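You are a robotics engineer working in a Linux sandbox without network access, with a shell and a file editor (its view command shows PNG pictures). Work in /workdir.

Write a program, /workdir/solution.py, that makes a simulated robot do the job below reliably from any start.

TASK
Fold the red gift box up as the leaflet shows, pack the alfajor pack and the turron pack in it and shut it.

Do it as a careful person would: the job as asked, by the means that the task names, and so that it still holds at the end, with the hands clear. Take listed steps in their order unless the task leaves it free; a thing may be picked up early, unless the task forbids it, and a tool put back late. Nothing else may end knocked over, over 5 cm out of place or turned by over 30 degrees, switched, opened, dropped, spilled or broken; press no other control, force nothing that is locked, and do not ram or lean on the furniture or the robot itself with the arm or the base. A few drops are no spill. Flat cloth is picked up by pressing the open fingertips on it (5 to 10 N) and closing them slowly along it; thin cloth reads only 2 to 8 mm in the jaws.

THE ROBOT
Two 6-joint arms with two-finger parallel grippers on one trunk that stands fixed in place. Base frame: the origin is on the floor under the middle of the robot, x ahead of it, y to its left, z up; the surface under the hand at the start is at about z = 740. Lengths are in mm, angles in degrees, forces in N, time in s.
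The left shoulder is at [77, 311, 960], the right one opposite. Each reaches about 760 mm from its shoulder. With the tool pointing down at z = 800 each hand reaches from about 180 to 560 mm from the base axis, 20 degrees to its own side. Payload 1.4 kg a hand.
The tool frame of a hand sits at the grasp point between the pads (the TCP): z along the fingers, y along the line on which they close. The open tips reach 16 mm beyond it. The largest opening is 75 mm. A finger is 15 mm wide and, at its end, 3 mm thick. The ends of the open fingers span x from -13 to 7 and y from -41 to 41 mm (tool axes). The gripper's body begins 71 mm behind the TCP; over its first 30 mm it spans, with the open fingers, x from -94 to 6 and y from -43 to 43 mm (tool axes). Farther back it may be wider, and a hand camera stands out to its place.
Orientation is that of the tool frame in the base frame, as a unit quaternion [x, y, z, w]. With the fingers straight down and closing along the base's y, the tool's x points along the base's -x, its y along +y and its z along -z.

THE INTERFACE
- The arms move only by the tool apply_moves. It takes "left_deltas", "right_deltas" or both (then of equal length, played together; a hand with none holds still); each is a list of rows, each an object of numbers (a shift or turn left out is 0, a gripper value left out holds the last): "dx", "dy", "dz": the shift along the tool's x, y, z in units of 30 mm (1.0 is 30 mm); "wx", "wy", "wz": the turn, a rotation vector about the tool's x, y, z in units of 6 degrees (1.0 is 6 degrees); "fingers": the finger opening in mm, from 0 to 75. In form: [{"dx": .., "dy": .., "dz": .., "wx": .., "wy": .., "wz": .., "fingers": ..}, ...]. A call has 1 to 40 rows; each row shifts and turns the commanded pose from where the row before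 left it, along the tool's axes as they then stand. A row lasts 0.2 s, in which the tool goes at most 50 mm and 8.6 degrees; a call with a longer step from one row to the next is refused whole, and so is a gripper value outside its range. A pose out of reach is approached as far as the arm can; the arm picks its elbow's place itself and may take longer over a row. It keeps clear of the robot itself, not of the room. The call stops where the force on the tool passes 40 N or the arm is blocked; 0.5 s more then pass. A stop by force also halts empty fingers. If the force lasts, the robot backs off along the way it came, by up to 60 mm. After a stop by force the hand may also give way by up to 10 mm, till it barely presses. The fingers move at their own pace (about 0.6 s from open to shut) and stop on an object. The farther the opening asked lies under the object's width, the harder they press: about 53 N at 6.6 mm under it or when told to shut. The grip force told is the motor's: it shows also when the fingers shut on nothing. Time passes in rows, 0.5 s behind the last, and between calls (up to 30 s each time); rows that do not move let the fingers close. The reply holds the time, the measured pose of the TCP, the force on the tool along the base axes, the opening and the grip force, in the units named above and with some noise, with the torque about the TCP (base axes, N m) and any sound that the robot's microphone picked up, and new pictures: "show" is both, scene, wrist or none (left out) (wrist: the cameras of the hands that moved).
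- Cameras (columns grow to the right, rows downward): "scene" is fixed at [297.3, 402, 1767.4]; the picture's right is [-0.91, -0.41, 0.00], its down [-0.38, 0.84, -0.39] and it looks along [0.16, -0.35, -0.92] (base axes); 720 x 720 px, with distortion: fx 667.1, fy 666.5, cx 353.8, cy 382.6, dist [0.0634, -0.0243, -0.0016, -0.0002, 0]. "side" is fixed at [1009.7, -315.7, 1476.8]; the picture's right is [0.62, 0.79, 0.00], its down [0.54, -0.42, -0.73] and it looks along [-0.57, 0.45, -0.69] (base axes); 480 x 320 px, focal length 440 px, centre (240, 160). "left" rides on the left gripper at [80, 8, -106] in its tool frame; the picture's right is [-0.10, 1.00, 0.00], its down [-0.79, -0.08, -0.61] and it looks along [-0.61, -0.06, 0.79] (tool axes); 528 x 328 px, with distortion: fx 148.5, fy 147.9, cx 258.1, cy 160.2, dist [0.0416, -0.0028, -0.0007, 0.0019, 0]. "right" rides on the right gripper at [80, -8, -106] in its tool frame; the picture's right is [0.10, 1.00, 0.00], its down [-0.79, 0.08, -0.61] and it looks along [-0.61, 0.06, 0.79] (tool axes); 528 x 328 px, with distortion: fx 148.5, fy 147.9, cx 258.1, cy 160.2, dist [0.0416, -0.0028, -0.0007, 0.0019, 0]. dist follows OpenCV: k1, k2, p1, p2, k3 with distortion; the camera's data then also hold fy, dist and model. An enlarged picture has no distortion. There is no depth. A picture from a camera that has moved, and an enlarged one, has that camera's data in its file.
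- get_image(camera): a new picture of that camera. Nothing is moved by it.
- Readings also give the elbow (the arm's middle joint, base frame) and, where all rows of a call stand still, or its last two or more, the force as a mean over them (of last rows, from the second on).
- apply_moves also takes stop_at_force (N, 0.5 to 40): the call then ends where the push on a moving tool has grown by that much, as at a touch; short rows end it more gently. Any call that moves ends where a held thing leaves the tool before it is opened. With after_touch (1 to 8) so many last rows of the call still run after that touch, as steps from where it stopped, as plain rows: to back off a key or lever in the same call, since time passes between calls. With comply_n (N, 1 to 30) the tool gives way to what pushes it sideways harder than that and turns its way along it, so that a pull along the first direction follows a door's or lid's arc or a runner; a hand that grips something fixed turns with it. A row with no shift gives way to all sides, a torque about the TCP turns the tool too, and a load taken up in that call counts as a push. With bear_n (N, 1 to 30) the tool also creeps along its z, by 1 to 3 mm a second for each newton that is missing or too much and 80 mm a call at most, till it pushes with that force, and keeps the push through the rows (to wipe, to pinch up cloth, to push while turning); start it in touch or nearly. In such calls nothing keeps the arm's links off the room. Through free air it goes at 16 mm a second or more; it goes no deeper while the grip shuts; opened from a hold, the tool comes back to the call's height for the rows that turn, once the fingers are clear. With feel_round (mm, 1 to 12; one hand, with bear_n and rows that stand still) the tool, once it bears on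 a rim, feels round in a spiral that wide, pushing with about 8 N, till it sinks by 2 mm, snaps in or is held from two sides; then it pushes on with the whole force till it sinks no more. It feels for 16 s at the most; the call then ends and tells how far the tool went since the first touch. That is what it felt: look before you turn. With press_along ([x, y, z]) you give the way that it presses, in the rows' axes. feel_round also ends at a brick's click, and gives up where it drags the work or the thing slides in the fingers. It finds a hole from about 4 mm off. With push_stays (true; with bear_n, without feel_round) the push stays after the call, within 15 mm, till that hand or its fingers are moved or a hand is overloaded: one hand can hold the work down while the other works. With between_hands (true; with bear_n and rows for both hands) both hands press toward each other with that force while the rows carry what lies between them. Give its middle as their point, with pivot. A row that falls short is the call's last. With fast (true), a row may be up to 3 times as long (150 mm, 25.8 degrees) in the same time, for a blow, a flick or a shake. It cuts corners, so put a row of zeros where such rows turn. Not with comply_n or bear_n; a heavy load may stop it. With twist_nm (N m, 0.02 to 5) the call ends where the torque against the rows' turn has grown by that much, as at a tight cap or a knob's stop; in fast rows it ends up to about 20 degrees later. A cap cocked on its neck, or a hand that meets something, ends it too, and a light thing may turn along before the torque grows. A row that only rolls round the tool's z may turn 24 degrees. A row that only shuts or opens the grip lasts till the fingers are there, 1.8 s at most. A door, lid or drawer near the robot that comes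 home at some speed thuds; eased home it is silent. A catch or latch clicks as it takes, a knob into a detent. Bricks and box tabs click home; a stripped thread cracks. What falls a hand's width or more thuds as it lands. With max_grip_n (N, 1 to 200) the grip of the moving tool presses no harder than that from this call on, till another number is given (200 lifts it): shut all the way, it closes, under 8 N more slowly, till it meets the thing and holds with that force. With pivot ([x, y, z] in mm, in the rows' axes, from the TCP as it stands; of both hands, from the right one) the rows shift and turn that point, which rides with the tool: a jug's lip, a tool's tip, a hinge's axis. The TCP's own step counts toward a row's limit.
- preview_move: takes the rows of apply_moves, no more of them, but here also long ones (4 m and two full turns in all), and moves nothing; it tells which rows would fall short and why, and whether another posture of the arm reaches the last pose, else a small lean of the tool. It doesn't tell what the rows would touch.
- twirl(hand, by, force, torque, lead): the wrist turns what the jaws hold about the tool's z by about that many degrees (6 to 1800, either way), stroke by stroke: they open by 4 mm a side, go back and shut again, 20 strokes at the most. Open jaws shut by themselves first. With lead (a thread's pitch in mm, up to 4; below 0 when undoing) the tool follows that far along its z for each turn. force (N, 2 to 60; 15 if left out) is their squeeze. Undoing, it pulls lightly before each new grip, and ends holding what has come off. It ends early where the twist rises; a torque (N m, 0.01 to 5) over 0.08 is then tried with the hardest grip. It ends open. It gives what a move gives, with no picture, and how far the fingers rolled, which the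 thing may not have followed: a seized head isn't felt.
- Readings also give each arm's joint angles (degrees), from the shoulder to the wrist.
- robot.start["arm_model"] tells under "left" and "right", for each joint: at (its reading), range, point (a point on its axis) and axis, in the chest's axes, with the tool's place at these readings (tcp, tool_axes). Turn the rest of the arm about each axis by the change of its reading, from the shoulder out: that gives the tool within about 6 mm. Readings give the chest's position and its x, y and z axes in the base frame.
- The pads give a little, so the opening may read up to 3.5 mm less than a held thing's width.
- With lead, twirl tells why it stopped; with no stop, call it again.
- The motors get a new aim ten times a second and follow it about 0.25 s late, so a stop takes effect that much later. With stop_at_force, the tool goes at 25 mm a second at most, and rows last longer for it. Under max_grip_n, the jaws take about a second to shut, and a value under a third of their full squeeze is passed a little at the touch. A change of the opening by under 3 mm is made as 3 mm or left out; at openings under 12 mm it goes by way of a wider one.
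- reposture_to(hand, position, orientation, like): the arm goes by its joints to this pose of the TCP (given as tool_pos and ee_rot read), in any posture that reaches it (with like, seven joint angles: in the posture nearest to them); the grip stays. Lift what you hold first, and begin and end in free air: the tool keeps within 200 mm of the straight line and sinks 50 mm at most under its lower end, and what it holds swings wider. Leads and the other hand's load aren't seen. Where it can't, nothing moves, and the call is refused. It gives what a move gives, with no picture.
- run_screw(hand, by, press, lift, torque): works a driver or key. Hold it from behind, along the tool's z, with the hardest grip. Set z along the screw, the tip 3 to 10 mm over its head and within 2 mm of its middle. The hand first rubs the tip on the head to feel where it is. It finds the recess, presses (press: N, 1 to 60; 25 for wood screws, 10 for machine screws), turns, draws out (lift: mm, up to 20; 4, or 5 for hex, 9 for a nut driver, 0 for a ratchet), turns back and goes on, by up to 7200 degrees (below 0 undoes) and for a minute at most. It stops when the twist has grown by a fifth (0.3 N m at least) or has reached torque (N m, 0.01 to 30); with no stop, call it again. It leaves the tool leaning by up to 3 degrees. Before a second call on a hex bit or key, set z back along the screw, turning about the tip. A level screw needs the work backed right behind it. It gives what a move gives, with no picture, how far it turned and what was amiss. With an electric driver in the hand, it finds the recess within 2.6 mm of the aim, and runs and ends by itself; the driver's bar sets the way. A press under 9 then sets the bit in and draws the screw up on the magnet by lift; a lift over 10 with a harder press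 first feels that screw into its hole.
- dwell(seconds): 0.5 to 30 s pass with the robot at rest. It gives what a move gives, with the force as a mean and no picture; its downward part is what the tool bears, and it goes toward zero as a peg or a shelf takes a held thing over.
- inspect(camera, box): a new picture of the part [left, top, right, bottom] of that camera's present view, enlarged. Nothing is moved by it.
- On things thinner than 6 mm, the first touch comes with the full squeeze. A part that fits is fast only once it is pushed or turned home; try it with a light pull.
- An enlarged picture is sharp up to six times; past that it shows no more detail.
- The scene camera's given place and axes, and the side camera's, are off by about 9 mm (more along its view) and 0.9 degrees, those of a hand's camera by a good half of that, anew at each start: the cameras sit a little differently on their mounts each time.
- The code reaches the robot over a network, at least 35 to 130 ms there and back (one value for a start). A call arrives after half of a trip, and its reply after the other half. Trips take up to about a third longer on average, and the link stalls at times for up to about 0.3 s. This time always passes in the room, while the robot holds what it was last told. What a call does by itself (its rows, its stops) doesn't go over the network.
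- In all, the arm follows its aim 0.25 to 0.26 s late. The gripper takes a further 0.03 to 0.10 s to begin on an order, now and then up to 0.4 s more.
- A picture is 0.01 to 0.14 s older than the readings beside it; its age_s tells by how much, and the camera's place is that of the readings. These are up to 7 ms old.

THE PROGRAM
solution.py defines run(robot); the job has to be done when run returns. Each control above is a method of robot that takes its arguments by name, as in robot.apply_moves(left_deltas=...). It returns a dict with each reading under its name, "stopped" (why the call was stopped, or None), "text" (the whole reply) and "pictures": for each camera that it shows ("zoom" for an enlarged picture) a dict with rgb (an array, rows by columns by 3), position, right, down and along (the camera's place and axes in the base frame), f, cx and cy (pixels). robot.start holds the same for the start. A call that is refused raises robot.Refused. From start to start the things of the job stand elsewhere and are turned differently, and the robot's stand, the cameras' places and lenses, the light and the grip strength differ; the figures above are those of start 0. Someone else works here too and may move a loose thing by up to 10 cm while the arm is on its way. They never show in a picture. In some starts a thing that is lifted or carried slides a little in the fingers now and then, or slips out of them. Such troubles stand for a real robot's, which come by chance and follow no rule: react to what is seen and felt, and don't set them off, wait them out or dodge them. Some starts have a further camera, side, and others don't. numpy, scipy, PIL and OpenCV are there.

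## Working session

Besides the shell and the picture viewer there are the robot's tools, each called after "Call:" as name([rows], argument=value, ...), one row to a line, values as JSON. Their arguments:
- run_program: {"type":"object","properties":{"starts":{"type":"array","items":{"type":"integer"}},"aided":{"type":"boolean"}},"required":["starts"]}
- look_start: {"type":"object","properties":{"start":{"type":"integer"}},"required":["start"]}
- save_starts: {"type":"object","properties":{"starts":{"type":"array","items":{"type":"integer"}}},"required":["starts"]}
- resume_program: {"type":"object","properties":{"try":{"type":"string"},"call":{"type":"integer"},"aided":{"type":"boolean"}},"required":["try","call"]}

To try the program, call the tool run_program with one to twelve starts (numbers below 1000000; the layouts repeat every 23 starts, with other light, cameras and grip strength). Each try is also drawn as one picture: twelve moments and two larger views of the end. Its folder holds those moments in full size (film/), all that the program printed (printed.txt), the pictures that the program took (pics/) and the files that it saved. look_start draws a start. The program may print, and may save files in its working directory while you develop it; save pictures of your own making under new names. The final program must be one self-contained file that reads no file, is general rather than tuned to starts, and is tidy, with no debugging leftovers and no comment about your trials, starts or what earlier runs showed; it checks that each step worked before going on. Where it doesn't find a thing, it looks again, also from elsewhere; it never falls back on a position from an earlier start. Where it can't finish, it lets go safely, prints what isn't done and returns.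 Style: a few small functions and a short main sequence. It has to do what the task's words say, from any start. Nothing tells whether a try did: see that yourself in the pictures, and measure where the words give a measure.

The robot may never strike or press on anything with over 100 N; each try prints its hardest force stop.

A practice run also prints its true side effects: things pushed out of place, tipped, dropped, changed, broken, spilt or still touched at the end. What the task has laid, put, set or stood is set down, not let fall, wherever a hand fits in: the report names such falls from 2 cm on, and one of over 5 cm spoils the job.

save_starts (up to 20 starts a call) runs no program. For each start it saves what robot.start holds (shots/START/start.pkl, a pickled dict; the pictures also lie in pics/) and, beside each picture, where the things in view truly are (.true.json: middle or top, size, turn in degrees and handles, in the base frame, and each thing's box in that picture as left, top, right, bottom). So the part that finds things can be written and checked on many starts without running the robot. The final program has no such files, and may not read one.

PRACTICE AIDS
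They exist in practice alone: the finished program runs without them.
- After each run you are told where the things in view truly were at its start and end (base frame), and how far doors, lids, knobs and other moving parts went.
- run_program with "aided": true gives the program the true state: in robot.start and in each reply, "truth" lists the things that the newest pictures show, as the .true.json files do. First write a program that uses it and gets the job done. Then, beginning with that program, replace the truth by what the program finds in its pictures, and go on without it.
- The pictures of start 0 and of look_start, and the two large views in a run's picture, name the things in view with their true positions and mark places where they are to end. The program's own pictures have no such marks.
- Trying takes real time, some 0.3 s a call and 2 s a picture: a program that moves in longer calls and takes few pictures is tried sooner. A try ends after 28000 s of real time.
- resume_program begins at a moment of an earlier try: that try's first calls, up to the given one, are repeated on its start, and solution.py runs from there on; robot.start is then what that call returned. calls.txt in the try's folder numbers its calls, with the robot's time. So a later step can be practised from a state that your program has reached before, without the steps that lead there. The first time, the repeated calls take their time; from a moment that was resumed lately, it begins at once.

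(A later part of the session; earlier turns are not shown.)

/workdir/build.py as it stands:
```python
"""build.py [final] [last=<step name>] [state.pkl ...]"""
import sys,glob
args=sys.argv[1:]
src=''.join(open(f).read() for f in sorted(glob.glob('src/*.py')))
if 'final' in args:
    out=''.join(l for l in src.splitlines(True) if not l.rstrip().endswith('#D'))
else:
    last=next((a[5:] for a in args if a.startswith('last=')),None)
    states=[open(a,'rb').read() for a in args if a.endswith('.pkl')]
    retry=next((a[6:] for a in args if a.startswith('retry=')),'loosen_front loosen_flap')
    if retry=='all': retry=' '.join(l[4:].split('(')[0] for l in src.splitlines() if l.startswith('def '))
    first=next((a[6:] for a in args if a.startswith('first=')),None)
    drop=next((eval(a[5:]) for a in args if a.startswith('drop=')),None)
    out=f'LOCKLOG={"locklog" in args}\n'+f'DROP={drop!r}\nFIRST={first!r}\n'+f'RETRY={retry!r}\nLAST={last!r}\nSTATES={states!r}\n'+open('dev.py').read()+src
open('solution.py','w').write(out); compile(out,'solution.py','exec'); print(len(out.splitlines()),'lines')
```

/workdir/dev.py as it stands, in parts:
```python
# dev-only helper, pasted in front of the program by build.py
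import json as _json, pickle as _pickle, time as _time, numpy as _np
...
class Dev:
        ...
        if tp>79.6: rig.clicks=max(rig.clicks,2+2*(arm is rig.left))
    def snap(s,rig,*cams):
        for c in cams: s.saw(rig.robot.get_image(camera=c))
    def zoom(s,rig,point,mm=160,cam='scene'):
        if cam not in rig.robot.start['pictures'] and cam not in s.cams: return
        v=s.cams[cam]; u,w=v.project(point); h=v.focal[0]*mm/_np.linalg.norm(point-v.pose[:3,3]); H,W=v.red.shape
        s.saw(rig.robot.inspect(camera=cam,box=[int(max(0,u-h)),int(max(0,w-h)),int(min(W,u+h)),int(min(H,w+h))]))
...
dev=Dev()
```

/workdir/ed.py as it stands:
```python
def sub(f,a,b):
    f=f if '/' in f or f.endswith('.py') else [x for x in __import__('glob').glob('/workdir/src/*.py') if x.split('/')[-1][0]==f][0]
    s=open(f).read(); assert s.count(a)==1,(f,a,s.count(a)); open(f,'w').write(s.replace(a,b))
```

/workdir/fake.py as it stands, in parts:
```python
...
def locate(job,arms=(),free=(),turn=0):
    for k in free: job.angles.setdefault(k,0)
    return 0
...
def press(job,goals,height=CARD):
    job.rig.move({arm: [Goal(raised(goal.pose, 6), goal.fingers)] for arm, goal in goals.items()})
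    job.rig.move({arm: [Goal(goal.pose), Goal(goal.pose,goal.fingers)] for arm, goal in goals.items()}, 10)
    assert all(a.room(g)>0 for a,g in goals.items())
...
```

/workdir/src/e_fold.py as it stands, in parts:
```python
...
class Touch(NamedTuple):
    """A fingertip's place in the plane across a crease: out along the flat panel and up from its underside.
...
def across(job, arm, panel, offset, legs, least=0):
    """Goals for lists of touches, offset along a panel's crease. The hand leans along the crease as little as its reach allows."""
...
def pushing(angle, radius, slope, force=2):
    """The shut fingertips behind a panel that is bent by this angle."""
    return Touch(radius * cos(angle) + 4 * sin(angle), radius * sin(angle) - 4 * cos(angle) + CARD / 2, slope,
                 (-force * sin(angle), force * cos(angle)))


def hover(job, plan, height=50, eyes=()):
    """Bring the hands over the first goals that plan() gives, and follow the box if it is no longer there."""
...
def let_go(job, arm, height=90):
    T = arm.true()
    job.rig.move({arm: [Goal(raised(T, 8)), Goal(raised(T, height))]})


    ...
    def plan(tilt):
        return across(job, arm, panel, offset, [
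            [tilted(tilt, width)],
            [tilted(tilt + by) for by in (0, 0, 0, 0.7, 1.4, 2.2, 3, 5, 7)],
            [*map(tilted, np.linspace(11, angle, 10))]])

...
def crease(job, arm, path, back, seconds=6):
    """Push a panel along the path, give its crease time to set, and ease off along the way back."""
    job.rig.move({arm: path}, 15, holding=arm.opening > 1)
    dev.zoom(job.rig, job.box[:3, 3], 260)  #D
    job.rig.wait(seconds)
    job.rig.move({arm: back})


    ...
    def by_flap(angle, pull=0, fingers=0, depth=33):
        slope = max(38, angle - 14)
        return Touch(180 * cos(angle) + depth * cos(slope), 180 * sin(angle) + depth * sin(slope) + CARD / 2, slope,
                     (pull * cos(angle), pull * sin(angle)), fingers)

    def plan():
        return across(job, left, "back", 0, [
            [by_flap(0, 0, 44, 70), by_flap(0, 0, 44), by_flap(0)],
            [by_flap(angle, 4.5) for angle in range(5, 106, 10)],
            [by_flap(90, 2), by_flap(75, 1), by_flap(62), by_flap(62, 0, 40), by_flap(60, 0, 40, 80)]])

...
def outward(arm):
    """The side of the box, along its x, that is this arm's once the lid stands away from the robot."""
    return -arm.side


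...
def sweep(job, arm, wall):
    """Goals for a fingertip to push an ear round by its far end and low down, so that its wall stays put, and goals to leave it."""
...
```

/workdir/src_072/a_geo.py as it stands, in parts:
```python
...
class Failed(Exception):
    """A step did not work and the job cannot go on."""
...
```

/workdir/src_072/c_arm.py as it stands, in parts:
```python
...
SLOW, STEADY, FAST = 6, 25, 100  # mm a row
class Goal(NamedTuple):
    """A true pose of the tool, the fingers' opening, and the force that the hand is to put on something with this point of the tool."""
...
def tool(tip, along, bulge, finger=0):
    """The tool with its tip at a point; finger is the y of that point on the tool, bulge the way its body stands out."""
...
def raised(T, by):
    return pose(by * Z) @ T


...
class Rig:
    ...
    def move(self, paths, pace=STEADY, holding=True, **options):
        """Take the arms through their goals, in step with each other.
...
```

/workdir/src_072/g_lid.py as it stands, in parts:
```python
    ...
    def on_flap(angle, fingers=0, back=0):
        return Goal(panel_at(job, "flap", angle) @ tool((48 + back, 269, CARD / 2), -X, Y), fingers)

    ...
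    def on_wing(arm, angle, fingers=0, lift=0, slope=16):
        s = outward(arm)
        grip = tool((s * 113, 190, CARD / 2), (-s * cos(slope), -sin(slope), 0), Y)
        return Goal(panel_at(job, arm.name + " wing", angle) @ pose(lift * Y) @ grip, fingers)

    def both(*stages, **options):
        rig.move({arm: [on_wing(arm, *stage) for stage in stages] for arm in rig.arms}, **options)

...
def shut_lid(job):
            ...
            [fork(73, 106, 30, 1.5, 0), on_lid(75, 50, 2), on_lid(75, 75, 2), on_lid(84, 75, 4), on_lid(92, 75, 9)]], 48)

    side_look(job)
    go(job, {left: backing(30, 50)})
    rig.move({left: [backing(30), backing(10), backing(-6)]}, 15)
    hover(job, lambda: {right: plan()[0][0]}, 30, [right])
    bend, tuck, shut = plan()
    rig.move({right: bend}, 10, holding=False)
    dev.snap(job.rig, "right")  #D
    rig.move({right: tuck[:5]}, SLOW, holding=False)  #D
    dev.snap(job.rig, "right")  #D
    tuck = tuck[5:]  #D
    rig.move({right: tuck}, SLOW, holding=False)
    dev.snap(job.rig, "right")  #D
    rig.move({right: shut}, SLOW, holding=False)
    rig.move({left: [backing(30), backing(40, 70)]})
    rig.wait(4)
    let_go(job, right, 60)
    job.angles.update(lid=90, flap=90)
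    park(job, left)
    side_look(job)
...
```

```bash
cd /workdir && export OMP_NUM_THREADS=1 && PYTHONPATH=. python3 - <<'E'
from ed import sub
sub('d','''def within_reach(arm, paths, enough=12):''','''def confirm(job, expected, least, eyes=()):
    """Look whether these creases stay bent by at least this angle; from then on they count as bent by the expected ones."""
    job.angles.update(expected)
    locate(job, eyes, sorted({*job.loose, *expected}))
    for name in expected:
        if job.angles[name] < least:
            raise Failed(f"the {name} does not stay folded")
    job.angles.update(expected)


def within_reach(arm, paths, enough=12):''')
sub('e','''    def plan():
        return across(job, left, "back", 0, [
            [by_flap(0, 0, 44, 70), by_flap(0, 0, 44), by_flap(0)],
            [by_flap(angle, 4.5) for angle in range(5, 106, 10)],
''','''    def plan():
        start = job.angles.get("back", 0)
        return across(job, left, "back", 0, [
            [by_flap(start, 0, 44, 70), by_flap(start, 0, 44), by_flap(start)],
            [by_flap(angle, 4.5) for angle in np.linspace(start + 5, 105, 11)],
''')
sub('e','''    crease(job, left, swing, back, 3)
''','''    job.angles["flap"], job.loose = 0, ["back"]
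    crease(job, left, swing, back, 3)
''')
sub('e','''    job.angles.update(back=80, flap=0)
    job.loose = ["back"]
    locate(job, [], job.loose)
    let_go(job, right)
    if job.angles["back"] < 60:
        raise Failed("the back wall does not stand")
''','''    let_go(job, right)
    confirm(job, {"back": 80}, 60)
''')
sub('e','''    arc = [pushing(angle, 52, 48, 1 + angle / 50) for angle in range(20, 149, 16)]
    above, push, back = across(job, right, "front", -25, [
        [Touch(80, 60, 48)], [Touch(80, 35, 48), Touch(77, 5, 48), Touch(54, 5, 48)] + arc, arc[-3:2:-2] + [Touch(60, 70, 48)]])
    job.rig.move({left: [Goal(job.box @ tool(tip, X - Z, X)) for tip in ((30, 230, 260), (30, 0, 260))]}, FAST)
    job.rig.move({left: [Goal(raised(holding().pose, 30))], right: above}, FAST)
    press(job, {left: holding()})
    crease(job, right, push, back, 10)
    job.angles["front"] = 79
    locate(job, free=["front"])
    if job.angles["front"] < 55:
        raise Failed("the front wall does not stand")
    job.angles["front"] = 79
    let_go(job, left, 200)
''','''    def plan():
        arc = [pushing(angle, 52, 48, 1 + angle / 50) for angle in range(20, 149, 16)]
        return across(job, right, "front", -25, [
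            [Touch(80, 60, 48)], [Touch(80, 35, 48), Touch(77, 5, 48), Touch(54, 5, 48)] + arc, arc[-3:2:-2] + [Touch(60, 70, 48)]])

    job.rig.move({left: [Goal(job.box @ tool(tip, X - Z, X)) for tip in ((30, 230, 260), (30, 0, 260))]}, FAST)
    job.rig.move({left: [Goal(raised(holding().pose, 30))], right: plan()[0]}, FAST)
    if locate(job, [], job.loose) > 15:
        raise Failed("the box does not stay in its place")
    press(job, {left: holding()})
    crease(job, right, *plan()[1:], 10)
    confirm(job, {"front": 79}, 55)
    let_go(job, left, 200)
''')
sub('e','''    ears = [f"{arm.name} {wall} ear" for wall in ("front", "back")]

    def holding():''','''    ears = {f"{arm.name} {wall} ear": 77 for wall in ("front", "back")}

    def holding():''')
sub('e','''    for wall, ear in zip(("front", "back"), ears):
        crease(job, arm, *sweep(job, arm, wall), 4)
        job.angles[ear] = 77
''','''    for wall in ("front", "back"):
        crease(job, arm, *sweep(job, arm, wall), 4)
''')
sub('e','''    locate(job, [arm], ["back"] + ears)
    let_go(job, arm, 40)
    if min(job.angles[ear] for ear in ears) < 65:
        raise Failed("an ear is not folded in")
    job.angles.update(dict.fromkeys(ears, 77))
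''','''    confirm(job, ears, 62, [arm])
    let_go(job, arm, 40)
''')
sub('g','''    hover(job, lambda: {arm: on_flap(0, 50)}, 55, [arm])
    job.rig.move({arm: [Goal(raised(on_flap(0).pose, 45)), on_flap(0, 50), on_flap(0)]})
    if arm.opening < 1:
        raise Failed("the flap is not between the fingers")
    crease(job, arm, [*map(on_flap, range(13, 119, 15))], [on_flap(95), on_flap(68), on_flap(68, 24), on_flap(68, 24, 50)], 7)
    let_go(job, arm, 35)
    job.angles["flap"] = 65
''','''    hover(job, lambda: {arm: on_flap(job.angles["flap"], 50)}, 55, [arm])
    start = job.angles["flap"]
    job.rig.move({arm: [Goal(raised(on_flap(start).pose, 45)), on_flap(start, 50), on_flap(start)]})
    job.loose = ["lid", "flap"]
    if arm.opening < 1:
        raise Failed("the flap is not between the fingers")
    crease(job, arm, [*map(on_flap, np.linspace(start, 118, 9))], [on_flap(95), on_flap(68), on_flap(68, 24), on_flap(68, 24, 50)], 7)
    let_go(job, arm, 35)
    confirm(job, {"flap": 65}, -100, [arm])
    job.loose = ["lid"]
''')
sub('g','''    def on_wing(arm, angle, fingers=0, lift=0, slope=16):
        s = outward(arm)
        grip''','''    def on_wing(arm, angle, fingers=0, lift=0, steeper=0):
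        s, angle = outward(arm), max(angle, job.angles.get(arm.name + " wing", 0))
        slope = np.interp(angle, (0, 30, 45, 60), (38, 24, 19, 16)) + steeper
        grip''')
sub('g','''    hover(job, lambda: {arm: on_wing(arm, 0, 44, 0, 38) for arm in rig.arms}, 60, rig.arms)
    both((0, 44, 50, 38), (0, 44, 0, 38))
    both((0, 0, 0, 38), max_grip_n=15)
    if min(arm.opening for arm in rig.arms) < 1:
        raise Failed("a wing is not between the fingers")
    both((15, 0, 0, 31), (30, 0, 0, 24), (45, 0, 0, 19), (60,), (78,))
''','''    hover(job, lambda: {arm: on_wing(arm, 0, 44) for arm in rig.arms}, 60, rig.arms)
    both((0, 44, 50), (0, 44))
    both((0,), max_grip_n=15)
    job.loose = ["lid", *WINGS]
    if min(arm.opening for arm in rig.arms) < 1:
        raise Failed("a wing is not between the fingers")
    both((15,), (30,), (45,), (60,), (78,))
''')
sub('g','''    both((75,), (60,), (60, 20), (60, 20, 55, 25), max_grip_n=200)
    job.angles.update({"left wing": 60, "right wing": 60})
''','''    both((75,), (60,), (60, 20), (60, 20, 55, 9), max_grip_n=200)
    confirm(job, dict.fromkeys(WINGS, 60), -100, rig.arms)
    job.loose = ["lid"]
''')
sub('g','''    job.angles.update({"lid": 38, "left wing": 87, "right wing": 87})
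    job.loose = []
''','''    job.angles["lid"], job.loose = 38, []
    confirm(job, dict.fromkeys(WINGS, 87), -100, rig.arms)
''')
sub('g','''def panel_at(''','''WINGS = "left wing", "right wing"


def panel_at(''')
E
grep -n "ear" src/e_fold.py | sed -n 1,30p | cut -c1-160; cat t28.py fake.py
```

```text
61:    """Bend a flat panel open with one hand: a fingertip bears down on the crease, the other grips the edge, and the hand tilts."""
170:# ---------------------------------------------------------------- ears and side walls
226:    if not is_near(job.box, target, slack):
233:    """Goals for a fingertip to push an ear round by its far end and low down, so that its wall stays put, and goals to leave it."""
234:    s, ear = outward(arm), f"{arm.name} {wall} ear"
238:            frame = fold(job.box, {**job.angles, ear: angle})[ear]
252:def fold_ears(job, arm, helper):
253:    """Sweep both ears of the arm's side in, while the helper pins the other side wall to the table."""
254:    ears = {f"{arm.name} {wall} ear": 77 for wall in ("front", "back")}
267:    confirm(job, ears, 62, [arm])
271:def fold_left_ears(job):
272:    fold_ears(job, job.rig.left, job.rig.right)
275:def fold_right_ears(job):
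276:    fold_ears(job, job.rig.right, job.rig.left)
300:def ear_legs(job):
301:    """Goals for the left hand to come in over its ears, and to draw each long wall upright with a finger's edge on that ear's top corner."""
303:        def on_ear(wall, angle, lift=0, force=0):
310:            return [on_ear(wall, start, 14), on_ear(wall, start), *(on_ear(wall, angle, 0, 10) for angle in np.linspace(start, 96, 8))]
313:        return above + [on_ear("front", 80, 25)], draw("front"), draw("back")
319:    """From over the ears, draw these long walls upright; the hand keeps hold of the last."""
322:        job.rig.move({arm: [Goal(raised(arm.true(), 12)), *ear_legs(job)[wall]]}, 12, holding=False)
325:            raise Failed(f"the finger missed the {wall} wall's ear")
329:def leave_ears(job):
331:    job.rig.move({job.rig.left: ear_legs(job)["over"][1::-1]}, FAST)
337:    The ears of these walls may jam under the top, so they are drawn upright once more if need be.
363:    job.angles.update({f"{arm.name} {part}": 90 for part in ("outer", "top", "inner", "front ear", "back ear")}, back=89, front=89)
382:    """The inner wall only clears the ears while the long walls stand upright, which the left hand sees to."""
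390:    rig.move({left: ear_legs(job)["over"]}, FAST)
392:    leave_ears(job)
401:    rig.move({left: ear_legs(job)["over"]}, FAST)
exec(open('fake.py').read())
import sys,os
from multiprocessing import Pool
ROOM={0:(260,760,-128),1:(192,690,-180),2:(296,740,-66),3:(236,724,-24),4:(284,720,10),5:(224,688,-120),6:(272,752,-252),7:(348,868,-152),8:(296,756,-216),9:(268,760,-110),10:(236,724,-54),11:(176,664,-112),12:(292,712,-124),13:(168,652,-197),14:(240,672,-136),15:(244,700,29),16:(304,780,-152),17:(188,655,-174),18:(280,736,-148),19:(236,696,-170),20:(244,744,-192),21:(336,792,-64),22:(152,620,-144)}
if not os.path.exists('packs.pkl'):
    P={}
    for n in range(23):
        st=pickle.load(open(f'shots/{n}/start.pkl','rb')); v=View(st['pictures']['scene']); box,v.pose=find_blank(v)
        P[n]=box,{k:find_label(v,k,pose((450,-100,TABLE+28)),380) for k in LABELS}
    pickle.dump(P,open('packs.pkl','wb'))
P=pickle.load(open('packs.pkl','rb'))
class V: pass
Rig.scene_view=lambda s:None; Rig.hand_view=lambda s,a:None
packed=lambda *a:True
STEPS=eval(sys.argv[2]) if len(sys.argv)>2 else (loosen_front,loosen_flap,raise_back_wall,raise_front_wall,fold_left_ears,fold_right_ears,close_right_side,close_left_side,pack_alfajor,pack_turron,fold_flap,fold_wings,lead_wings_in,shut_lid)
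Fake.hold=lambda s,h: 48 if s.pack else 30 if s.lid else min(s.w[h],66)
def f(n):
    global find_label
    box,packs=P[n]
    good=[p for s,p in packs.values() if s>0.6] or [pose((430,-200,768),30*Z)]
    def find_label(view,name,near,reach): return 1,(packs[name][1] if packs[name][0]>0.6 else good[0])
    global settle_label,nudge
    settle_label=find_label
    def nudge(job,top,free): out.append(f'NUDGE {grip_room(job,top):.0f} {(free-top)[:2,3]}'); packs.update({k:(s,free if is_near(p,top,5) or is_near(p@pose(turn=180*Z),top,5) else p) for k,(s,p) in packs.items()})
    job=Job(Fake()); F=job.rig.robot; F.job=job; job.box=box; job.near,job.far,job.right=ROOM[n]; out=[]
    for s in STEPS:
        F.track=[]; F.pack='pack' in s.__name__; F.lid=s is shut_lid; F.held=48 if F.pack else 2
        try: s(job)
        except Failed as e: out.append(f'FAILED {s.__name__} {e}'); break
        r=report(job); v=np.array(r[1:r.index(']')].split(),int) if r else np.full(6,999)
        if (v<(5,215,150,145,12,-9)).any(): out.append(f'{s.__name__} {r[:r.index(" at")]}')
    return f'{n} t={F.t:.0f} '+'; '.join(out)
with Pool(2) as p: print('\n'.join(p.map(f,eval(sys.argv[1]))))
# offline dry run: ideal robot; per call: joint room, wrist x, wrist gap, gripper gap, lowest body point, panels touched
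exec(open('load.py').read())
from scipy.spatial import cKDTree
def _box(x0,x1,y0,y1,z0,z1,d=5):
    g=np.stack(np.meshgrid(*[np.linspace(a,b,max(2,int(abs(b-a)/d)+1)) for a,b in((x0,x1),(y0,y1),(z0,z1))],indexing='ij'),-1)
    m=np.ones(g.shape[:3],bool); m[1:-1,1:-1,1:-1]=False; return g[m]
_BODY=np.concatenate([_box(-95,7,-47,47,-86,-60),_box(75,101,-21,21,-134,-106),_box(-14,75,-4,4,-128,-120),
    np.array([(-44+30*cos(a),30*sin(a),z) for a in range(0,360,12) for z in range(-170,-86,6)])])
_ZS=np.arange(16,-60,-3.)
_FING=np.array([(x,y,z) for z in _ZS for x in np.linspace(np.interp(-z,(-16,35,50),(-5,-50,-95)),7,int(4+(16-z)/4)) for y in(0,np.interp(-z,(-16,10,50),(2.5,7.5,27)))])
def gripper_points(w):
    F=_FING.copy(); F[:,1]=np.minimum(47,F[:,1]+w/2); return np.concatenate([F,F*(1,-1,1),_BODY])
_SPH=np.array([(cos(a)*cos(b),sin(a)*cos(b),sin(b)) for a in range(0,360,15) for b in range(-75,76,15)])
class Fake:
    class Refused(Exception): pass
    def __init__(s):
        s.T={}; s.w={'left':75,'right':75}; s.track=[]; s.t=0; s.n=0
        for h,sd in(('left',1),('right',-1)): s.T[h]=Arm(h,sd).parked(np.array([300,0,1800.])).pose
        s.start=s.reply()
    def reply(s):
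        r=dict(text='click' if s.low() else '',stopped=None,clock=s.t)
        for h in s.T:
            r[h+'_tool_pos']=s.T[h][:3,3]; r[h+'_ee_rot']=Rotation.from_matrix(s.T[h][:3,:3]).as_quat(); r[h+'_contact_force']=[0,0,10]; r[h+'_gripper_width']=max(s.w[h],s.held); r[h+'_grasp_force']=0
        return r
    held=2
    def low(s): return any(place(T,(1,0,16))[2]<757 for T in s.T.values())
    def apply_moves(s,fast=False,**kw):
        import inspect
        rows={h:kw[h+'_deltas'] for h in s.T if h+'_deltas' in kw}; s.n+=1
        who='/'.join(f.function for f in inspect.stack()[2:5][::-1] if f.function not in('trial','<module>'))+':'+''.join(h[0] for h in rows)
        for i in range(len(next(iter(rows.values())))):
            for h,R in rows.items():
                g=lambda *k: np.array([R[i].get(a,0) for a in k]); d,t=g('dx','dy','dz')*30,g('wx','wy','wz')*6
                assert np.linalg.norm(d)<(150 if fast else 50) and np.linalg.norm(t)<(25.8 if fast else 8.6),(d,t)
                T0=s.T[h]; s.T[h]=s.T[h]@pose(d,t); s.w[h]=R[i].get('fingers',s.w[h]) if kw.get("max_grip_n",200)>15 or kw.get("max_grip_n")==3 else max(R[i].get('fingers',s.w[h]),s.hold(h))
            s.t+=.2; s.track.append((s.n,who,dict(s.T),dict(s.w),s.job.box,dict(s.job.angles)))
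        s.t+=.5; return s.reply()
    def hold(s,h): return min(s.w[h],66)
    def dwell(s,seconds): s.t+=seconds; return s.reply()
def locate(job,arms=(),free=(),turn=0):
    for k in free: job.angles.setdefault(k,0)
    return 0
def side_look(job): go(job,{job.rig.right: Goal(job.box @ tool((190, 0, 110), (-cos(28), 0.3, -sin(28)), Z), 75)})
_init=Rig.__init__
def _i(s,r): _init(s,r); s.scene_pose=pose((300,0,1800))
Rig.__init__=_i
dev.log=lambda *a:None
_press=press
def press(job,goals,height=CARD):
    job.rig.move({arm: [Goal(raised(goal.pose, 6), goal.fingers)] for arm, goal in goals.items()})
    job.rig.move({arm: [Goal(goal.pose), Goal(goal.pose,goal.fingers)] for arm, goal in goals.items()}, 10)
    assert all(a.room(g)>0 for a,g in goals.items())
def touched(P,box,angles):
    out=set()
    for name,F in fold(box,angles).items():
        if name is None: continue
        q=place(inv(F),P); q=q[abs(q[:,2]-1.5)<3]; c=OUTLINES[name][:,:2].astype(np.float32)
        q=q[(q[:,:2]>c.min(0)).all(1)&(q[:,:2]<c.max(0)).all(1)]
        if any(cv2.pointPolygonTest(c,(float(x),float(y)),False)>0 for x,y,_ in q): out.add(''.join(w[0] for w in name.split()[:-1]).upper()+name.split()[-1])
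    return out
def report(job,verbose=False):
    F=job.rig.robot; out={}; hits={}; names={}; last=None
    for n,who,T1,w,box,angles in F.track:
      for k in((.33,.67,1) if verbose and last else(1,)):
        T={h:last[h]@pose(*[k*v for v in step(last[h],T1[h])]) if last else T1[h] for h in T1}
        W={};G={};A={}
        for a in job.rig.arms:
            q=a.joints(T[a.name]); fr=a.chain(q); W[a.name]=np.linspace(fr[3][:3,3],fr[4][:3,3],5); G[a.name]=place(T[a.name],gripper_points(w[a.name]))
            A[a.name]=(np.concatenate([W[a.name][::2],np.linspace(fr[2][:3,3],fr[3][:3,3],6)])[:,None]+42*_SPH).reshape(-1,3)
        row=[min(np.minimum(a.joints(T[a.name])-LIMITS[0],LIMITS[1]-a.joints(T[a.name])).min() for a in job.rig.arms),
             min(W[h][-1,0] for h in W),min(G[h][G[h][:,2]<930][:,0].min(initial=300) for h in W),np.linalg.norm(W['left'][:,None]-W['right'][None],axis=2).min(),
             min(99,cKDTree(np.r_[G['left'][::3],A['left']]).query(np.r_[G['right'][::3],A['right']],distance_upper_bound=99)[0].min()),min(G[h][2*len(_FING):,2].min() for h in W)-TABLE]
        out[n]=np.minimum(out.get(n,1e9),row); names[n]=who
        if verbose:
            for h in W:
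                if h[0] in who.split(':')[1]: hits.setdefault(n,set()).update(h[0]+'.'+x for x in touched(np.r_[G[h][np.r_[_FING[:,2],_FING[:,2],_BODY[:,2]]<0],A[h]],box,angles))
      last=T1
    if verbose:
        for n,r in out.items():
            if verbose>1 or hits.get(n) or (r<(8,200,145,150,12,8)).any(): print('   ',n,names[n],r.round().astype(int),*sorted(hits.get(n,())))
    if not out: return ''
    A=np.array(list(out.values())); return f'{A.min(0).round().astype(int)} at {np.array(list(out))[A.argmin(0)]} t={F.t:.0f}'
def trial(box,angles,*steps,verbose=False,room=None):
    job=Job(Fake()); job.rig.robot.job=job; job.fail=''; job.box=box; job.angles=dict(angles); job.near,job.far,job.right=room or (box[0,3]-125,box[0,3]+245,box[1,3]-165)
    try:
        for s in steps: s(job)
    except Failed as e: job.fail=f'FAILED {s.__name__} {e}'
    job.rep=report(job,verbose>0 and verbose)
    if verbose>=0: print(box[:2,3],job.right,job.rep,job.fail)
    return job
def bear_down(job,paths):
    job.rig.move({arm:[g._replace(force=0*g.force) for g in p] for arm,p in paths.items()})
    assert all(a.room(g)>0 for a,g in paths.items()); return True
```

```bash
cd /workdir && export OMP_NUM_THREADS=1 && PYTHONPATH=. python3 - <<'E'
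from ed import sub
sub('g','''    dev.snap(job.rig, "right")  #D
    rig.move({right: tuck[:5]}, SLOW, holding=False)  #D
    dev.snap(job.rig, "right")  #D
    tuck = tuck[5:]  #D
''','''    dev.snap(job.rig, "right")  #D
''')
sub('dev.py','''    def snap(s,rig,*cams):
''','''    def snap(s,rig,*cams):
        if QUIET: return
''')
sub('dev.py','''        if cam not in rig.robot.start['pictures'] and''','''        if QUIET or cam not in rig.robot.start['pictures'] and''')
sub('build.py','''out=f'LOCKLOG''','''out=f'QUIET={"quiet" in args}\\n'+f'LOCKLOG''')
E
python3 t28.py "[0,3,4,15,22]" 2>&1 | cut -c1-400; python3 build.py quiet retry=all
```

```text
0 t=398 raise_front_wall [  6 246 228 170   7  30]; fold_left_ears [  6 168 219 350  99  27]; fold_flap [  1 261 300 721  99  82]
3 t=410 loosen_front [  6 168 223 474  99  11]; raise_front_wall [  6 246 229 170   7  30]; fold_left_ears [  6 168 213 366  99  26]; close_right_side [  6 205 226 251  40  20]; fold_flap [  1 261 300 698  99  82]
4 t=403 raise_front_wall [  6 246 238 171   7  30]; fold_left_ears [  5 168 153 374  99  26]; fold_flap [  1 261 300 667  99  82]; fold_wings [  0 261 278 150  58  71]
15 t=415 raise_front_wall [  6 246 229 171   7  30]; fold_left_ears [  5 168 153 374  99  26]; fold_flap [  1 261 300 650  99  82]; fold_wings [  0 261 275 150  58  71]
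22 t=406 raise_front_wall [  6 246 204 170   7  30]; fold_left_ears [  6 168 196 344  99  26]; close_right_side [  8 168 200 251  39  20]; fold_flap [  1 261 300 713  99  82]
1722 lines
```

Call:
run_program(starts=[184,185,186,187,188,189,190,191,192,193,194,195], aided=true)

```text
start 184: the program ran to its end; ended at 550 s after 307 calls; force stops 0; side effects: none; picture: runs/073_start184/film.png
truly, at the start (base frame, mm): red gift box middle [480.0, 84.0, 741.0], turned 8.0 degrees; alfajor pack middle [490.0, -194.0, 758.0], turned 90.0 degrees; red gift box inside top [479.0, 88.0, 743.0], turned 8.0 degrees; turron pack middle [400.0, -194.0, 758.0], turned 90.0 degrees; red gift box left back ear middle [353.0, 158.0, 741.0], turned to 0.0 degrees (shut 90.0, open 0.0); red gift box left wall top middle [320.0, 62.0, 741.0], turned to 0.0 degrees (shut 90.0, open 0.0); red gift box left outer wall middle [355.0, 67.0, 741.0], turned to -0.0 degrees (shut 90.0, open 0.0); red gift box left inner wall middle [285.0, 57.0, 741.0], turned to 0.0 degrees (shut 90.0, open 0.0); red gift box left lid wing middle [350.0, 250.0, 741.0], turned to 0.0 degrees (shut 90.0, open 0.0); red gift box left front ear middle [377.0, -21.0, 741.0], turned to -0.0 degrees (shut 90.0, open 0.0); red gift box back wall middle [467.0, 175.0, 741.0], turned to -0.0 degrees (shut 90.0, open 0.0); sweets board middle [445.0, -194.0, 744.0], turned 90.0 degrees; red gift box lid middle [455.0, 264.0, 741.0], turned to -0.0 degrees (shut 90.0, open 0.0); red gift box front wall middle [493.0, -6.0, 741.0], turned to 0.0 degrees (shut 90.0, open 0.0); red gift box tuck flap middle [443.0, 349.0, 741.0], turned to -0.0 degrees (shut 90.0, open 0.0); red gift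 box right back ear middle [583.0, 190.0, 741.0], turned to 0.0 degrees (shut 90.0, open 0.0)
truly, at the end (base frame, mm): red gift box middle [454.0, 68.0, 741.0], turned -85.0 degrees; alfajor pack middle [456.0, 100.0, 753.0], turned 5.0 degrees; red gift box inside top [458.0, 68.0, 743.0], turned -85.0 degrees; turron pack middle [461.0, 37.0, 753.0], turned 6.0 degrees; red gift box left lid wing middle [505.0, 179.0, 865.0], turned to 0.1 degrees (shut 90.0, open 0.0); red gift box left wall top middle [446.0, 158.0, 807.0], turned to 80.6 degrees (shut 90.0, open 0.0); red gift box left front ear middle [413.0, 155.0, 773.0], turned to 89.5 degrees (shut 90.0, open 0.0); sweets board middle [445.0, -194.0, 744.0], turned 90.0 degrees; red gift box left outer wall middle [446.0, 161.0, 774.0], turned to 89.6 degrees (shut 90.0, open 0.0); red gift box left inner wall middle [446.0, 154.0, 776.0], turned to 98.7 degrees (shut 90.0, open 0.0); red gift box left back ear middle [479.0, 160.0, 773.0], turned to 89.5 degrees (shut 90.0, open 0.0)
truly, parts that move: red gift box left back ear turns from 90 (shut) to 0 (open) degrees: 0 at the start, -7.5 to 133.5 on the way, 89.5 at the end; red gift box left wall top turns from 90 (shut) to 0 (open) degrees: 0 at the start, -0.3 to 98.3 on the way, 80.6 at the end; red gift box left outer wall turns from 90 (shut) to 0 (open) degrees: -0 at the start, -0.1 to 90.3 on the way, 89.6 at the end; red gift box left inner wall turns from 90 (shut) to 0 (open) degrees: 0 at the start, 0 to 107.4 on the way, 98.7 at the end; red gift box left lid wing turns from 90 (shut) to 0 (open) degrees: 0 at the start, 0 to 0.1 on the way, 0.1 at the end; red gift box left front ear turns from 90 (shut) to 0 (open) degrees: -0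 at the start, -8.6 to 137.3 on the way, 89.5 at the end; red gift box back wall turns from 90 (shut) to 0 (open) degrees: -0 at the start, -0.1 to 138.5 on the way, 89.1 at the end; red gift box lid turns from 90 (shut) to 0 (open) degrees: -0 at the start, -0.3 to 6.5 on the way, 0.3 at the end
Stopped while pack_turron: the turron is not to be seen. Not done: pack_turron, fold_flap, fold_wings, lead_wings_in, shut_lid.

start 185: the program ran to its end; ended at 657 s after 343 calls; force stops 0; side effects: none; picture: runs/073_start185/film.png
truly, at the start (base frame, mm): red gift box middle [376.0, 114.0, 741.0], turned 145.0 degrees; alfajor pack middle [403.0, -330.0, 758.0], turned 36.0 degrees; red gift box inside top [374.0, 110.0, 743.0], turned 145.0 degrees; turron pack middle [351.0, -257.0, 758.0], turned 36.0 degrees; red gift box left lid wing middle [359.0, -96.0, 741.0], turned to 0.0 degrees (shut 90.0, open 0.0); red gift box tuck flap middle [223.0, -106.0, 741.0], turned to -0.0 degrees (shut 90.0, open 0.0); red gift box lid middle [272.0, -35.0, 741.0], turned to -0.0 degrees (shut 90.0, open 0.0); red gift box right front ear middle [333.0, 254.0, 741.0], turned to -0.0 degrees (shut 90.0, open 0.0); sweets board middle [377.0, -294.0, 744.0], turned 36.0 degrees; red gift box left back ear middle [420.0, -27.0, 741.0], turned to 0.0 degrees (shut 90.0, open 0.0); red gift box back wall middle [324.0, 38.0, 741.0], turned to -0.0 degrees (shut 90.0, open 0.0); red gift box right lid wing middle [185.0, 25.0, 741.0], turned to 0.0 degrees (shut 90.0, open 0.0); red gift box right inner wall middle [215.0, 227.0, 741.0], turned to 0.0 degrees (shut 90.0, open 0.0); red gift box right wall top middle [243.0, 206.0, 741.0], turned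 to 0.0 degrees (shut 90.0, open 0.0); red gift box front wall middle [428.0, 188.0, 741.0], turned to 0.0 degrees (shut 90.0, open 0.0); red gift box right outer wall middle [273.0, 186.0, 741.0], turned to -0.0 degrees (shut 90.0, open 0.0)
truly, at the end (base frame, mm): red gift box middle [439.0, 45.0, 741.0], turned -87.0 degrees; alfajor pack middle [441.0, 78.0, 753.0], turned 3.0 degrees; red gift box inside top [443.0, 45.0, 743.0], turned -87.0 degrees; turron pack middle [444.0, 16.0, 753.0], turned 2.0 degrees; sweets board middle [377.0, -294.0, 744.0], turned 36.0 degrees; red gift box left wall top middle [433.0, 135.0, 807.0], turned to 81.4 degrees (shut 90.0, open 0.0); red gift box left front ear middle [400.0, 133.0, 773.0], turned to 89.5 degrees (shut 90.0, open 0.0); red gift box left outer wall middle [433.0, 138.0, 774.0], turned to 89.6 degrees (shut 90.0, open 0.0); red gift box left inner wall middle [433.0, 131.0, 776.0], turned to 97.9 degrees (shut 90.0, open 0.0); red gift box left lid wing middle [434.0, 127.0, 780.0], turned to 89.1 degrees (shut 90.0, open 0.0); red gift box left back ear middle [465.0, 137.0, 772.0], turned to 89.5 degrees (shut 90.0, open 0.0)
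truly, parts that move: red gift box left lid wing turns from 90 (shut) to 0 (open) degrees: 0 at the start, 0 to 125.5 on the way, 89.1 at the end; red gift box tuck flap turns from 90 (shut) to 0 (open) degrees: -0 at the start, -14.6 to 129.2 on the way, 88.5 at the end; red gift box lid turns from 90 (shut) to 0 (open) degrees: -0 at the start, -3 to 91.2 on the way, 91.1 at the end; red gift box right front ear turns from 90 (shut) to 0 (open) degrees: -0 at the start, -11.5 to 134.6 on the way, 89.5 at the end; red gift box left back ear turns from 90 (shut) to 0 (open) degrees: 0 at the start, -6 to 134.1 on the way, 89.5 at the end; red gift box back wall turns from 90 (shut) to 0 (open) degrees: -0 at the start, -0.1 to 137.8 on the way, 91.2 at the end; red gift box right lid wing turns from 90 (shut) to 0 (open) degrees: 0 at the start, -1.4 to 106 on the way, 89.1 at the end; red gift box right inner wall turns from 90 (shut) to 0 (open) degrees: 0 at the start, 0 to 105.9 on the way, 98.1 at the end

start 186: the program ran to its end; ended at 663 s after 374 calls; force stops 0; side effects: none; picture: runs/073_start186/film.png
truly, at the start (base frame, mm): red gift box middle [469.0, 257.0, 741.0], turned -114.0 degrees; alfajor pack middle [450.0, -123.0, 758.0], turned 161.0 degrees; red gift box inside top [473.0, 255.0, 743.0], turned -114.0 degrees; turron pack middle [420.0, -208.0, 758.0], turned 161.0 degrees; red gift box right front ear middle [340.0, 188.0, 741.0], turned to -0.0 degrees (shut 90.0, open 0.0); red gift box front wall middle [386.0, 294.0, 741.0], turned to 0.0 degrees (shut 90.0, open 0.0); red gift box right outer wall middle [418.0, 142.0, 741.0], turned to -0.0 degrees (shut 90.0, open 0.0); red gift box right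 wall top middle [403.0, 109.0, 741.0], turned to 0.0 degrees (shut 90.0, open 0.0); red gift box right inner wall middle [389.0, 77.0, 741.0], turned to 0.0 degrees (shut 90.0, open 0.0); red gift box left front ear middle [435.0, 400.0, 741.0], turned to -0.0 degrees (shut 90.0, open 0.0); red gift box right back ear middle [504.0, 114.0, 741.0], turned to 0.0 degrees (shut 90.0, open 0.0); red gift box back wall middle [553.0, 219.0, 741.0], turned to -0.0 degrees (shut 90.0, open 0.0); red gift box left outer wall middle [521.0, 372.0, 741.0], turned to -0.0 degrees (shut 90.0, open 0.0); red gift box left wall top middle [536.0, 405.0, 741.0], turned to 0.0 degrees (shut 90.0, open 0.0); red gift box left back ear middle [599.0, 326.0, 741.0], turned to 0.0 degrees (shut 90.0, open 0.0); sweets board middle [435.0, -165.0, 744.0], turned 161.0 degrees
truly, at the end (base frame, mm): red gift box middle [465.0, 70.0, 741.0], turned -80.0 degrees; alfajor pack middle [461.0, 104.0, 753.0], turned -169.0 degrees; red gift box inside top [469.0, 71.0, 743.0], turned -80.0 degrees; turron pack middle [474.0, 44.0, 753.0], turned -170.0 degrees; red gift box left wall top middle [449.0, 159.0, 807.0], turned to 82.0 degrees (shut 90.0, open 0.0); red gift box left front ear middle [416.0, 153.0, 773.0], turned to 89.5 degrees (shut 90.0, open 0.0); sweets board middle [435.0, -165.0, 744.0], turned 161.0 degrees; red gift box left outer wall middle [448.0, 162.0, 774.0], turned to 89.6 degrees (shut 90.0, open 0.0); red gift box left inner wall middle [450.0, 155.0, 775.0], turned to 97.3 degrees (shut 90.0, open 0.0); red gift box left lid wing middle [451.0, 151.0, 780.0], turned to 89.1 degrees (shut 90.0, open 0.0); red gift box left back ear middle [480.0, 164.0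, 772.0], turned to 89.5 degrees (shut 90.0, open 0.0)
truly, parts that move: red gift box right front ear turns from 90 (shut) to 0 (open) degrees: -0 at the start, -13.4 to 137 on the way, 89.5 at the end; red gift box front wall turns from 90 (shut) to 0 (open) degrees: 0 at the start, 0 to 141.4 on the way, 89.2 at the end; red gift box right outer wall turns from 90 (shut) to 0 (open) degrees: -0 at the start, -0 to 94.2 on the way, 89.6 at the end; red gift box right wall top turns from 90 (shut) to 0 (open) degrees: 0 at the start, -0.3 to 98.6 on the way, 81.6 at the end; red gift box right inner wall turns from 90 (shut) to 0 (open) degrees: 0 at the start, -0.1 to 109.8 on the way, 97.7 at the end; red gift box left front ear turns from 90 (shut) to 0 (open) degrees: -0 at the start, -13.4 to 140 on the way, 89.5 at the end; red gift box right back ear turns from 90 (shut) to 0 (open) degrees: 0 at the start, -9.5 to 133.2 on the way, 89.5 at the end; red gift box back wall turns from 90 (shut) to 0 (open) degrees: -0 at the start, -0.1 to 139.5 on the way, 91.2 at the end

start 187: the program ran to its end; ended at 798 s after 429 calls; force stops 0; side effects: none; picture: runs/073_start187/film.png
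truly, at the start (base frame, mm): red gift box middle [480.0, 198.0, 741.0], turned -34.0 degrees; alfajor pack middle [366.0, -137.0, 758.0], turned -51.0 degrees; red gift box inside top [482.0, 202.0, 743.0], turned -34.0 degrees; turron pack middle [436.0, -81.0, 758.0], turned -51.0 degrees; sweets board middle [401.0, -109.0, 744.0], turned -51.0 degrees; red gift box left front ear middle [333.0, 188.0, 741.0], turned to -0.0 degrees (shut 90.0, open 0.0); red gift box left wall top middle [345.0, 288.0, 741.0], turned to 0.0 degrees (shut 90.0, open 0.0); red gift box left outer wall middle [375.0, 268.0, 741.0], turned to -0.0 degrees (shut 90.0, open 0.0); red gift box left inner wall middle [316.0, 308.0, 741.0], turned to 0.0 degrees (shut 90.0, open 0.0); red gift box front wall middle [429.0, 122.0, 741.0], turned to 0.0 degrees (shut 90.0, open 0.0); red gift box left back ear middle [433.0, 338.0, 741.0], turned to 0.0 degrees (shut 90.0, open 0.0); red gift box right front ear middle [527.0, 59.0, 741.0], turned to -0.0 degrees (shut 90.0, open 0.0); red gift box back wall middle [531.0, 275.0, 741.0], turned to -0.0 degrees (shut 90.0, open 0.0); red gift box left lid wing middle [493.0, 409.0, 741.0], turned to 0.0 degrees (shut 90.0, open 0.0); red gift box right outer wall middle [585.0, 128.0, 741.0], turned to -0.0 degrees (shut 90.0, open 0.0); red gift box lid middle [581.0, 349.0, 741.0], turned to -0.0 degrees (shut 90.0, open 0.0)
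truly, at the end (base frame, mm): red gift box middle [469.0, 119.0, 741.0], turned -83.0 degrees; alfajor pack middle [467.0, 151.0, 753.0], turned 7.0 degrees; red gift box inside top [473.0, 119.0, 743.0], turned -83.0 degrees; turron pack middle [475.0, 88.0, 753.0], turned 7.0 degrees; red gift box left wall top middle [457.0, 208.0, 807.0], turned to 80.6 degrees (shut 90.0, open 0.0); red gift box left front ear middle [424.0, 204.0, 773.0], turned to 89.5 degrees (shut 90.0, open 0.0); red gift box left outer wall middle [457.0, 212.0, 774.0], turned to 89.6 degrees (shut 90.0, open 0.0); red gift box left inner wall middle [458.0, 205.0, 776.0], turned to 98.7 degrees (shut 90.0, open 0.0); red gift box left lid wing middle [459.0, 201.0, 780.0], turned to 89.1 degrees (shut 90.0, open 0.0); red gift box left back ear middle [489.0, 212.0, 772.0], turned to 89.5 degrees (shut 90.0, open 0.0); sweets board middle [425.0, -141.0, 744.0], turned -53.0 degrees
truly, parts that move: red gift box left front ear turns from 90 (shut) to 0 (open) degrees: -0 at the start, -8.9 to 140.6 on the way, 89.5 at the end; red gift box left wall top turns from 90 (shut) to 0 (open) degrees: 0 at the start, -0.1 to 98.2 on the way, 80.6 at the end; red gift box left outer wall turns from 90 (shut) to 0 (open) degrees: -0 at the start, -0 to 90.3 on the way, 89.6 at the end; red gift box left inner wall turns from 90 (shut) to 0 (open) degrees: 0 at the start, 0 to 111 on the way, 98.7 at the end; red gift box front wall turns from 90 (shut) to 0 (open) degrees: 0 at the start, 0 to 139.2 on the way, 89.2 at the end; red gift box left back ear turns from 90 (shut) to 0 (open) degrees: 0 at the start, -6.1 to 136 on the way, 89.5 at the end; red gift box right front ear turns from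 90 (shut) to 0 (open) degrees: -0 at the start, -8.9 to 133.8 on the way, 89.5 at the end; red gift box back wall turns from 90 (shut) to 0 (open) degrees: -0 at the start, -0.1 to 137.8 on the way, 91.2 at the end

start 188: the program ran to its end; ended at 606 s after 320 calls; force stops 0; side effects: none; picture: runs/073_start188/film.png
truly, at the start (base frame, mm): red gift box middle [465.0, 211.0, 741.0], turned -8.0 degrees; alfajor pack middle [456.0, -183.0, 758.0], turned 44.0 degrees; red gift box inside top [465.0, 215.0, 743.0], turned -8.0 degrees; turron pack middle [394.0, -119.0, 758.0], turned 44.0 degrees; red gift box left outer wall middle [340.0, 229.0, 741.0], turned to -0.0 degrees (shut 90.0, open 0.0); red gift box left wall top middle [305.0, 234.0, 741.0], turned to -0.0 degrees (shut 90.0, open 0.0); red gift box left back ear middle [363.0, 317.0, 741.0], turned to 0.0 degrees (shut 90.0, open 0.0); red gift box left inner wall middle [270.0, 240.0, 741.0], turned to -0.0 degrees (shut 90.0, open 0.0); red gift box left front ear middle [337.0, 139.0, 741.0], turned to -0.0 degrees (shut 90.0, open 0.0); red gift box back wall middle [478.0, 302.0, 741.0], turned to -0.0 degrees (shut 90.0, open 0.0); red gift box front wall middle [451.0, 121.0, 741.0], turned to 0.0 degrees (shut 90.0, open 0.0); red gift box left lid wing middle [386.0, 406.0, 741.0], turned to 0.0 degrees (shut 90.0, open 0.0); red gift box lid middle [491.0, 390.0, 741.0], turned to -0.0 degrees (shut 90.0, open 0.0); red gift box right outer wall middle [589.0, 192.0, 741.0], turned to -0.0 degrees (shut 90.0, open 0.0); red gift box right back ear middle [593.0, 283.0, 741.0], turned to 0.0 degrees (shut 90.0, open 0.0); red gift box right front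 ear middle [567.0, 105.0, 741.0], turned to -0.0 degrees (shut 90.0, open 0.0)
truly, at the end (base frame, mm): red gift box middle [430.0, 80.0, 741.0], turned -90.0 degrees; alfajor pack middle [432.0, 111.0, 753.0], turned 0.0 degrees; red gift box inside top [434.0, 80.0, 743.0], turned -90.0 degrees; turron pack middle [433.0, 49.0, 753.0], turned 0.0 degrees; red gift box left wall top middle [430.0, 170.0, 807.0], turned to 83.1 degrees (shut 90.0, open 0.0); red gift box left front ear middle [397.0, 170.0, 773.0], turned to 89.5 degrees (shut 90.0, open 0.0); red gift box left outer wall middle [430.0, 174.0, 774.0], turned to 89.6 degrees (shut 90.0, open 0.0); red gift box left inner wall middle [430.0, 167.0, 775.0], turned to 96.2 degrees (shut 90.0, open 0.0); sweets board middle [425.0, -151.0, 744.0], turned 44.0 degrees; red gift box left lid wing middle [430.0, 163.0, 780.0], turned to 89.1 degrees (shut 90.0, open 0.0); red gift box left back ear middle [462.0, 170.0, 772.0], turned to 89.5 degrees (shut 90.0, open 0.0)
truly, parts that move: red gift box left outer wall turns from 90 (shut) to 0 (open) degrees: -0 at the start, -0 to 90.3 on the way, 89.6 at the end; red gift box left wall top turns from 90 (shut) to 0 (open) degrees: -0 at the start, -0.2 to 98.2 on the way, 83.1 at the end; red gift box left back ear turns from 90 (shut) to 0 (open) degrees: 0 at the start, -5.5 to 130.3 on the way, 89.5 at the end; red gift box left inner wall turns from 90 (shut) to 0 (open) degrees: -0 at the start, -0.1 to 109.9 on the way, 96.2 at the end; red gift box left front ear turns from 90 (shut) to 0 (open) degrees: -0 at the start, -7.9 to 134.6 on the way, 89.5 at the end; red gift box back wall turns from 90 (shut) to 0 (open) degrees: -0 at the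 start, -0 to 137.5 on the way, 91.2 at the end; red gift box front wall turns from 90 (shut) to 0 (open) degrees: 0 at the start, 0 to 138.7 on the way, 89.2 at the end; red gift box left lid wing turns from 90 (shut) to 0 (open) degrees: 0 at the start, 0 to 114.7 on the way, 89.1 at the end

start 189: the program ran to its end; ended at 681 s after 372 calls; force stops 0; side effects: none; picture: runs/073_start189/film.png
truly, at the start (base frame, mm): red gift box middle [436.0, 165.0, 741.0], turned -73.0 degrees; alfajor pack middle [378.0, -213.0, 758.0], turned -73.0 degrees; red gift box inside top [439.0, 166.0, 743.0], turned -73.0 degrees; turron pack middle [464.0, -186.0, 758.0], turned -73.0 degrees; red gift box left inner wall middle [380.0, 354.0, 741.0], turned to 0.0 degrees (shut 90.0, open 0.0); red gift box left wall top middle [390.0, 320.0, 741.0], turned to 0.0 degrees (shut 90.0, open 0.0); red gift box left front ear middle [316.0, 251.0, 741.0], turned to -0.0 degrees (shut 90.0, open 0.0); red gift box left outer wall middle [400.0, 286.0, 741.0], turned to -0.0 degrees (shut 90.0, open 0.0); sweets board middle [421.0, -199.0, 744.0], turned -73.0 degrees; red gift box left back ear middle [489.0, 302.0, 741.0], turned to 0.0 degrees (shut 90.0, open 0.0); red gift box front wall middle [348.0, 139.0, 741.0], turned to 0.0 degrees (shut 90.0, open 0.0); red gift box left lid wing middle [580.0, 319.0, 741.0], turned to 0.0 degrees (shut 90.0, open 0.0)
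truly, at the end (base frame, mm): red gift box middle [421.0, 70.0, 741.0], turned -90.0 degrees; alfajor pack middle [425.0, 102.0, 753.0], turned 0.0 degrees; red gift box inside top [425.0, 70.0, 743.0], turned -90.0 degrees; turron pack middle [424.0, 37.0, 753.0], turned 180.0 degrees; red gift box left wall top middle [422.0, 160.0, 807.0], turned to 80.7 degrees (shut 90.0, open 0.0); red gift box left front ear middle [389.0, 160.0, 773.0], turned to 89.5 degrees (shut 90.0, open 0.0); sweets board middle [421.0, -199.0, 744.0], turned -73.0 degrees; red gift box left outer wall middle [422.0, 163.0, 774.0], turned to 89.6 degrees (shut 90.0, open 0.0); red gift box left inner wall middle [422.0, 156.0, 776.0], turned to 98.6 degrees (shut 90.0, open 0.0); red gift box left lid wing middle [423.0, 152.0, 780.0], turned to 89.1 degrees (shut 90.0, open 0.0); red gift box left back ear middle [454.0, 160.0, 772.0], turned to 89.5 degrees (shut 90.0, open 0.0)
truly, parts that move: red gift box left inner wall turns from 90 (shut) to 0 (open) degrees: 0 at the start, -0.1 to 108.1 on the way, 98.6 at the end; red gift box left wall top turns from 90 (shut) to 0 (open) degrees: 0 at the start, -0.1 to 99 on the way, 80.7 at the end; red gift box left front ear turns from 90 (shut) to 0 (open) degrees: -0 at the start, -5.3 to 135 on the way, 89.5 at the end; red gift box left outer wall turns from 90 (shut) to 0 (open) degrees: -0 at the start, -0 to 90.4 on the way, 89.6 at the end; red gift box left back ear turns from 90 (shut) to 0 (open) degrees: 0 at the start, -5.6 to 131.3 on the way, 89.5 at the end; red gift box front wall turns from 90 (shut) to 0 (open) degrees: 0 at the start, 0 to 137.4 on the way, 89.2 at the end; red gift box left lid wing turns from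 90 (shut) to 0 (open) degrees: 0 at the start, 0 to 118.5 on the way, 89.1 at the end; red gift box back wall turns from 90 (shut) to 0 (open) degrees: -0 at the start, -0.1 to 137.6 on the way, 91.2 at the end

start 190: the program ran to its end; ended at 659 s after 366 calls; force stops 0; side effects: none; picture: runs/073_start190/film.png
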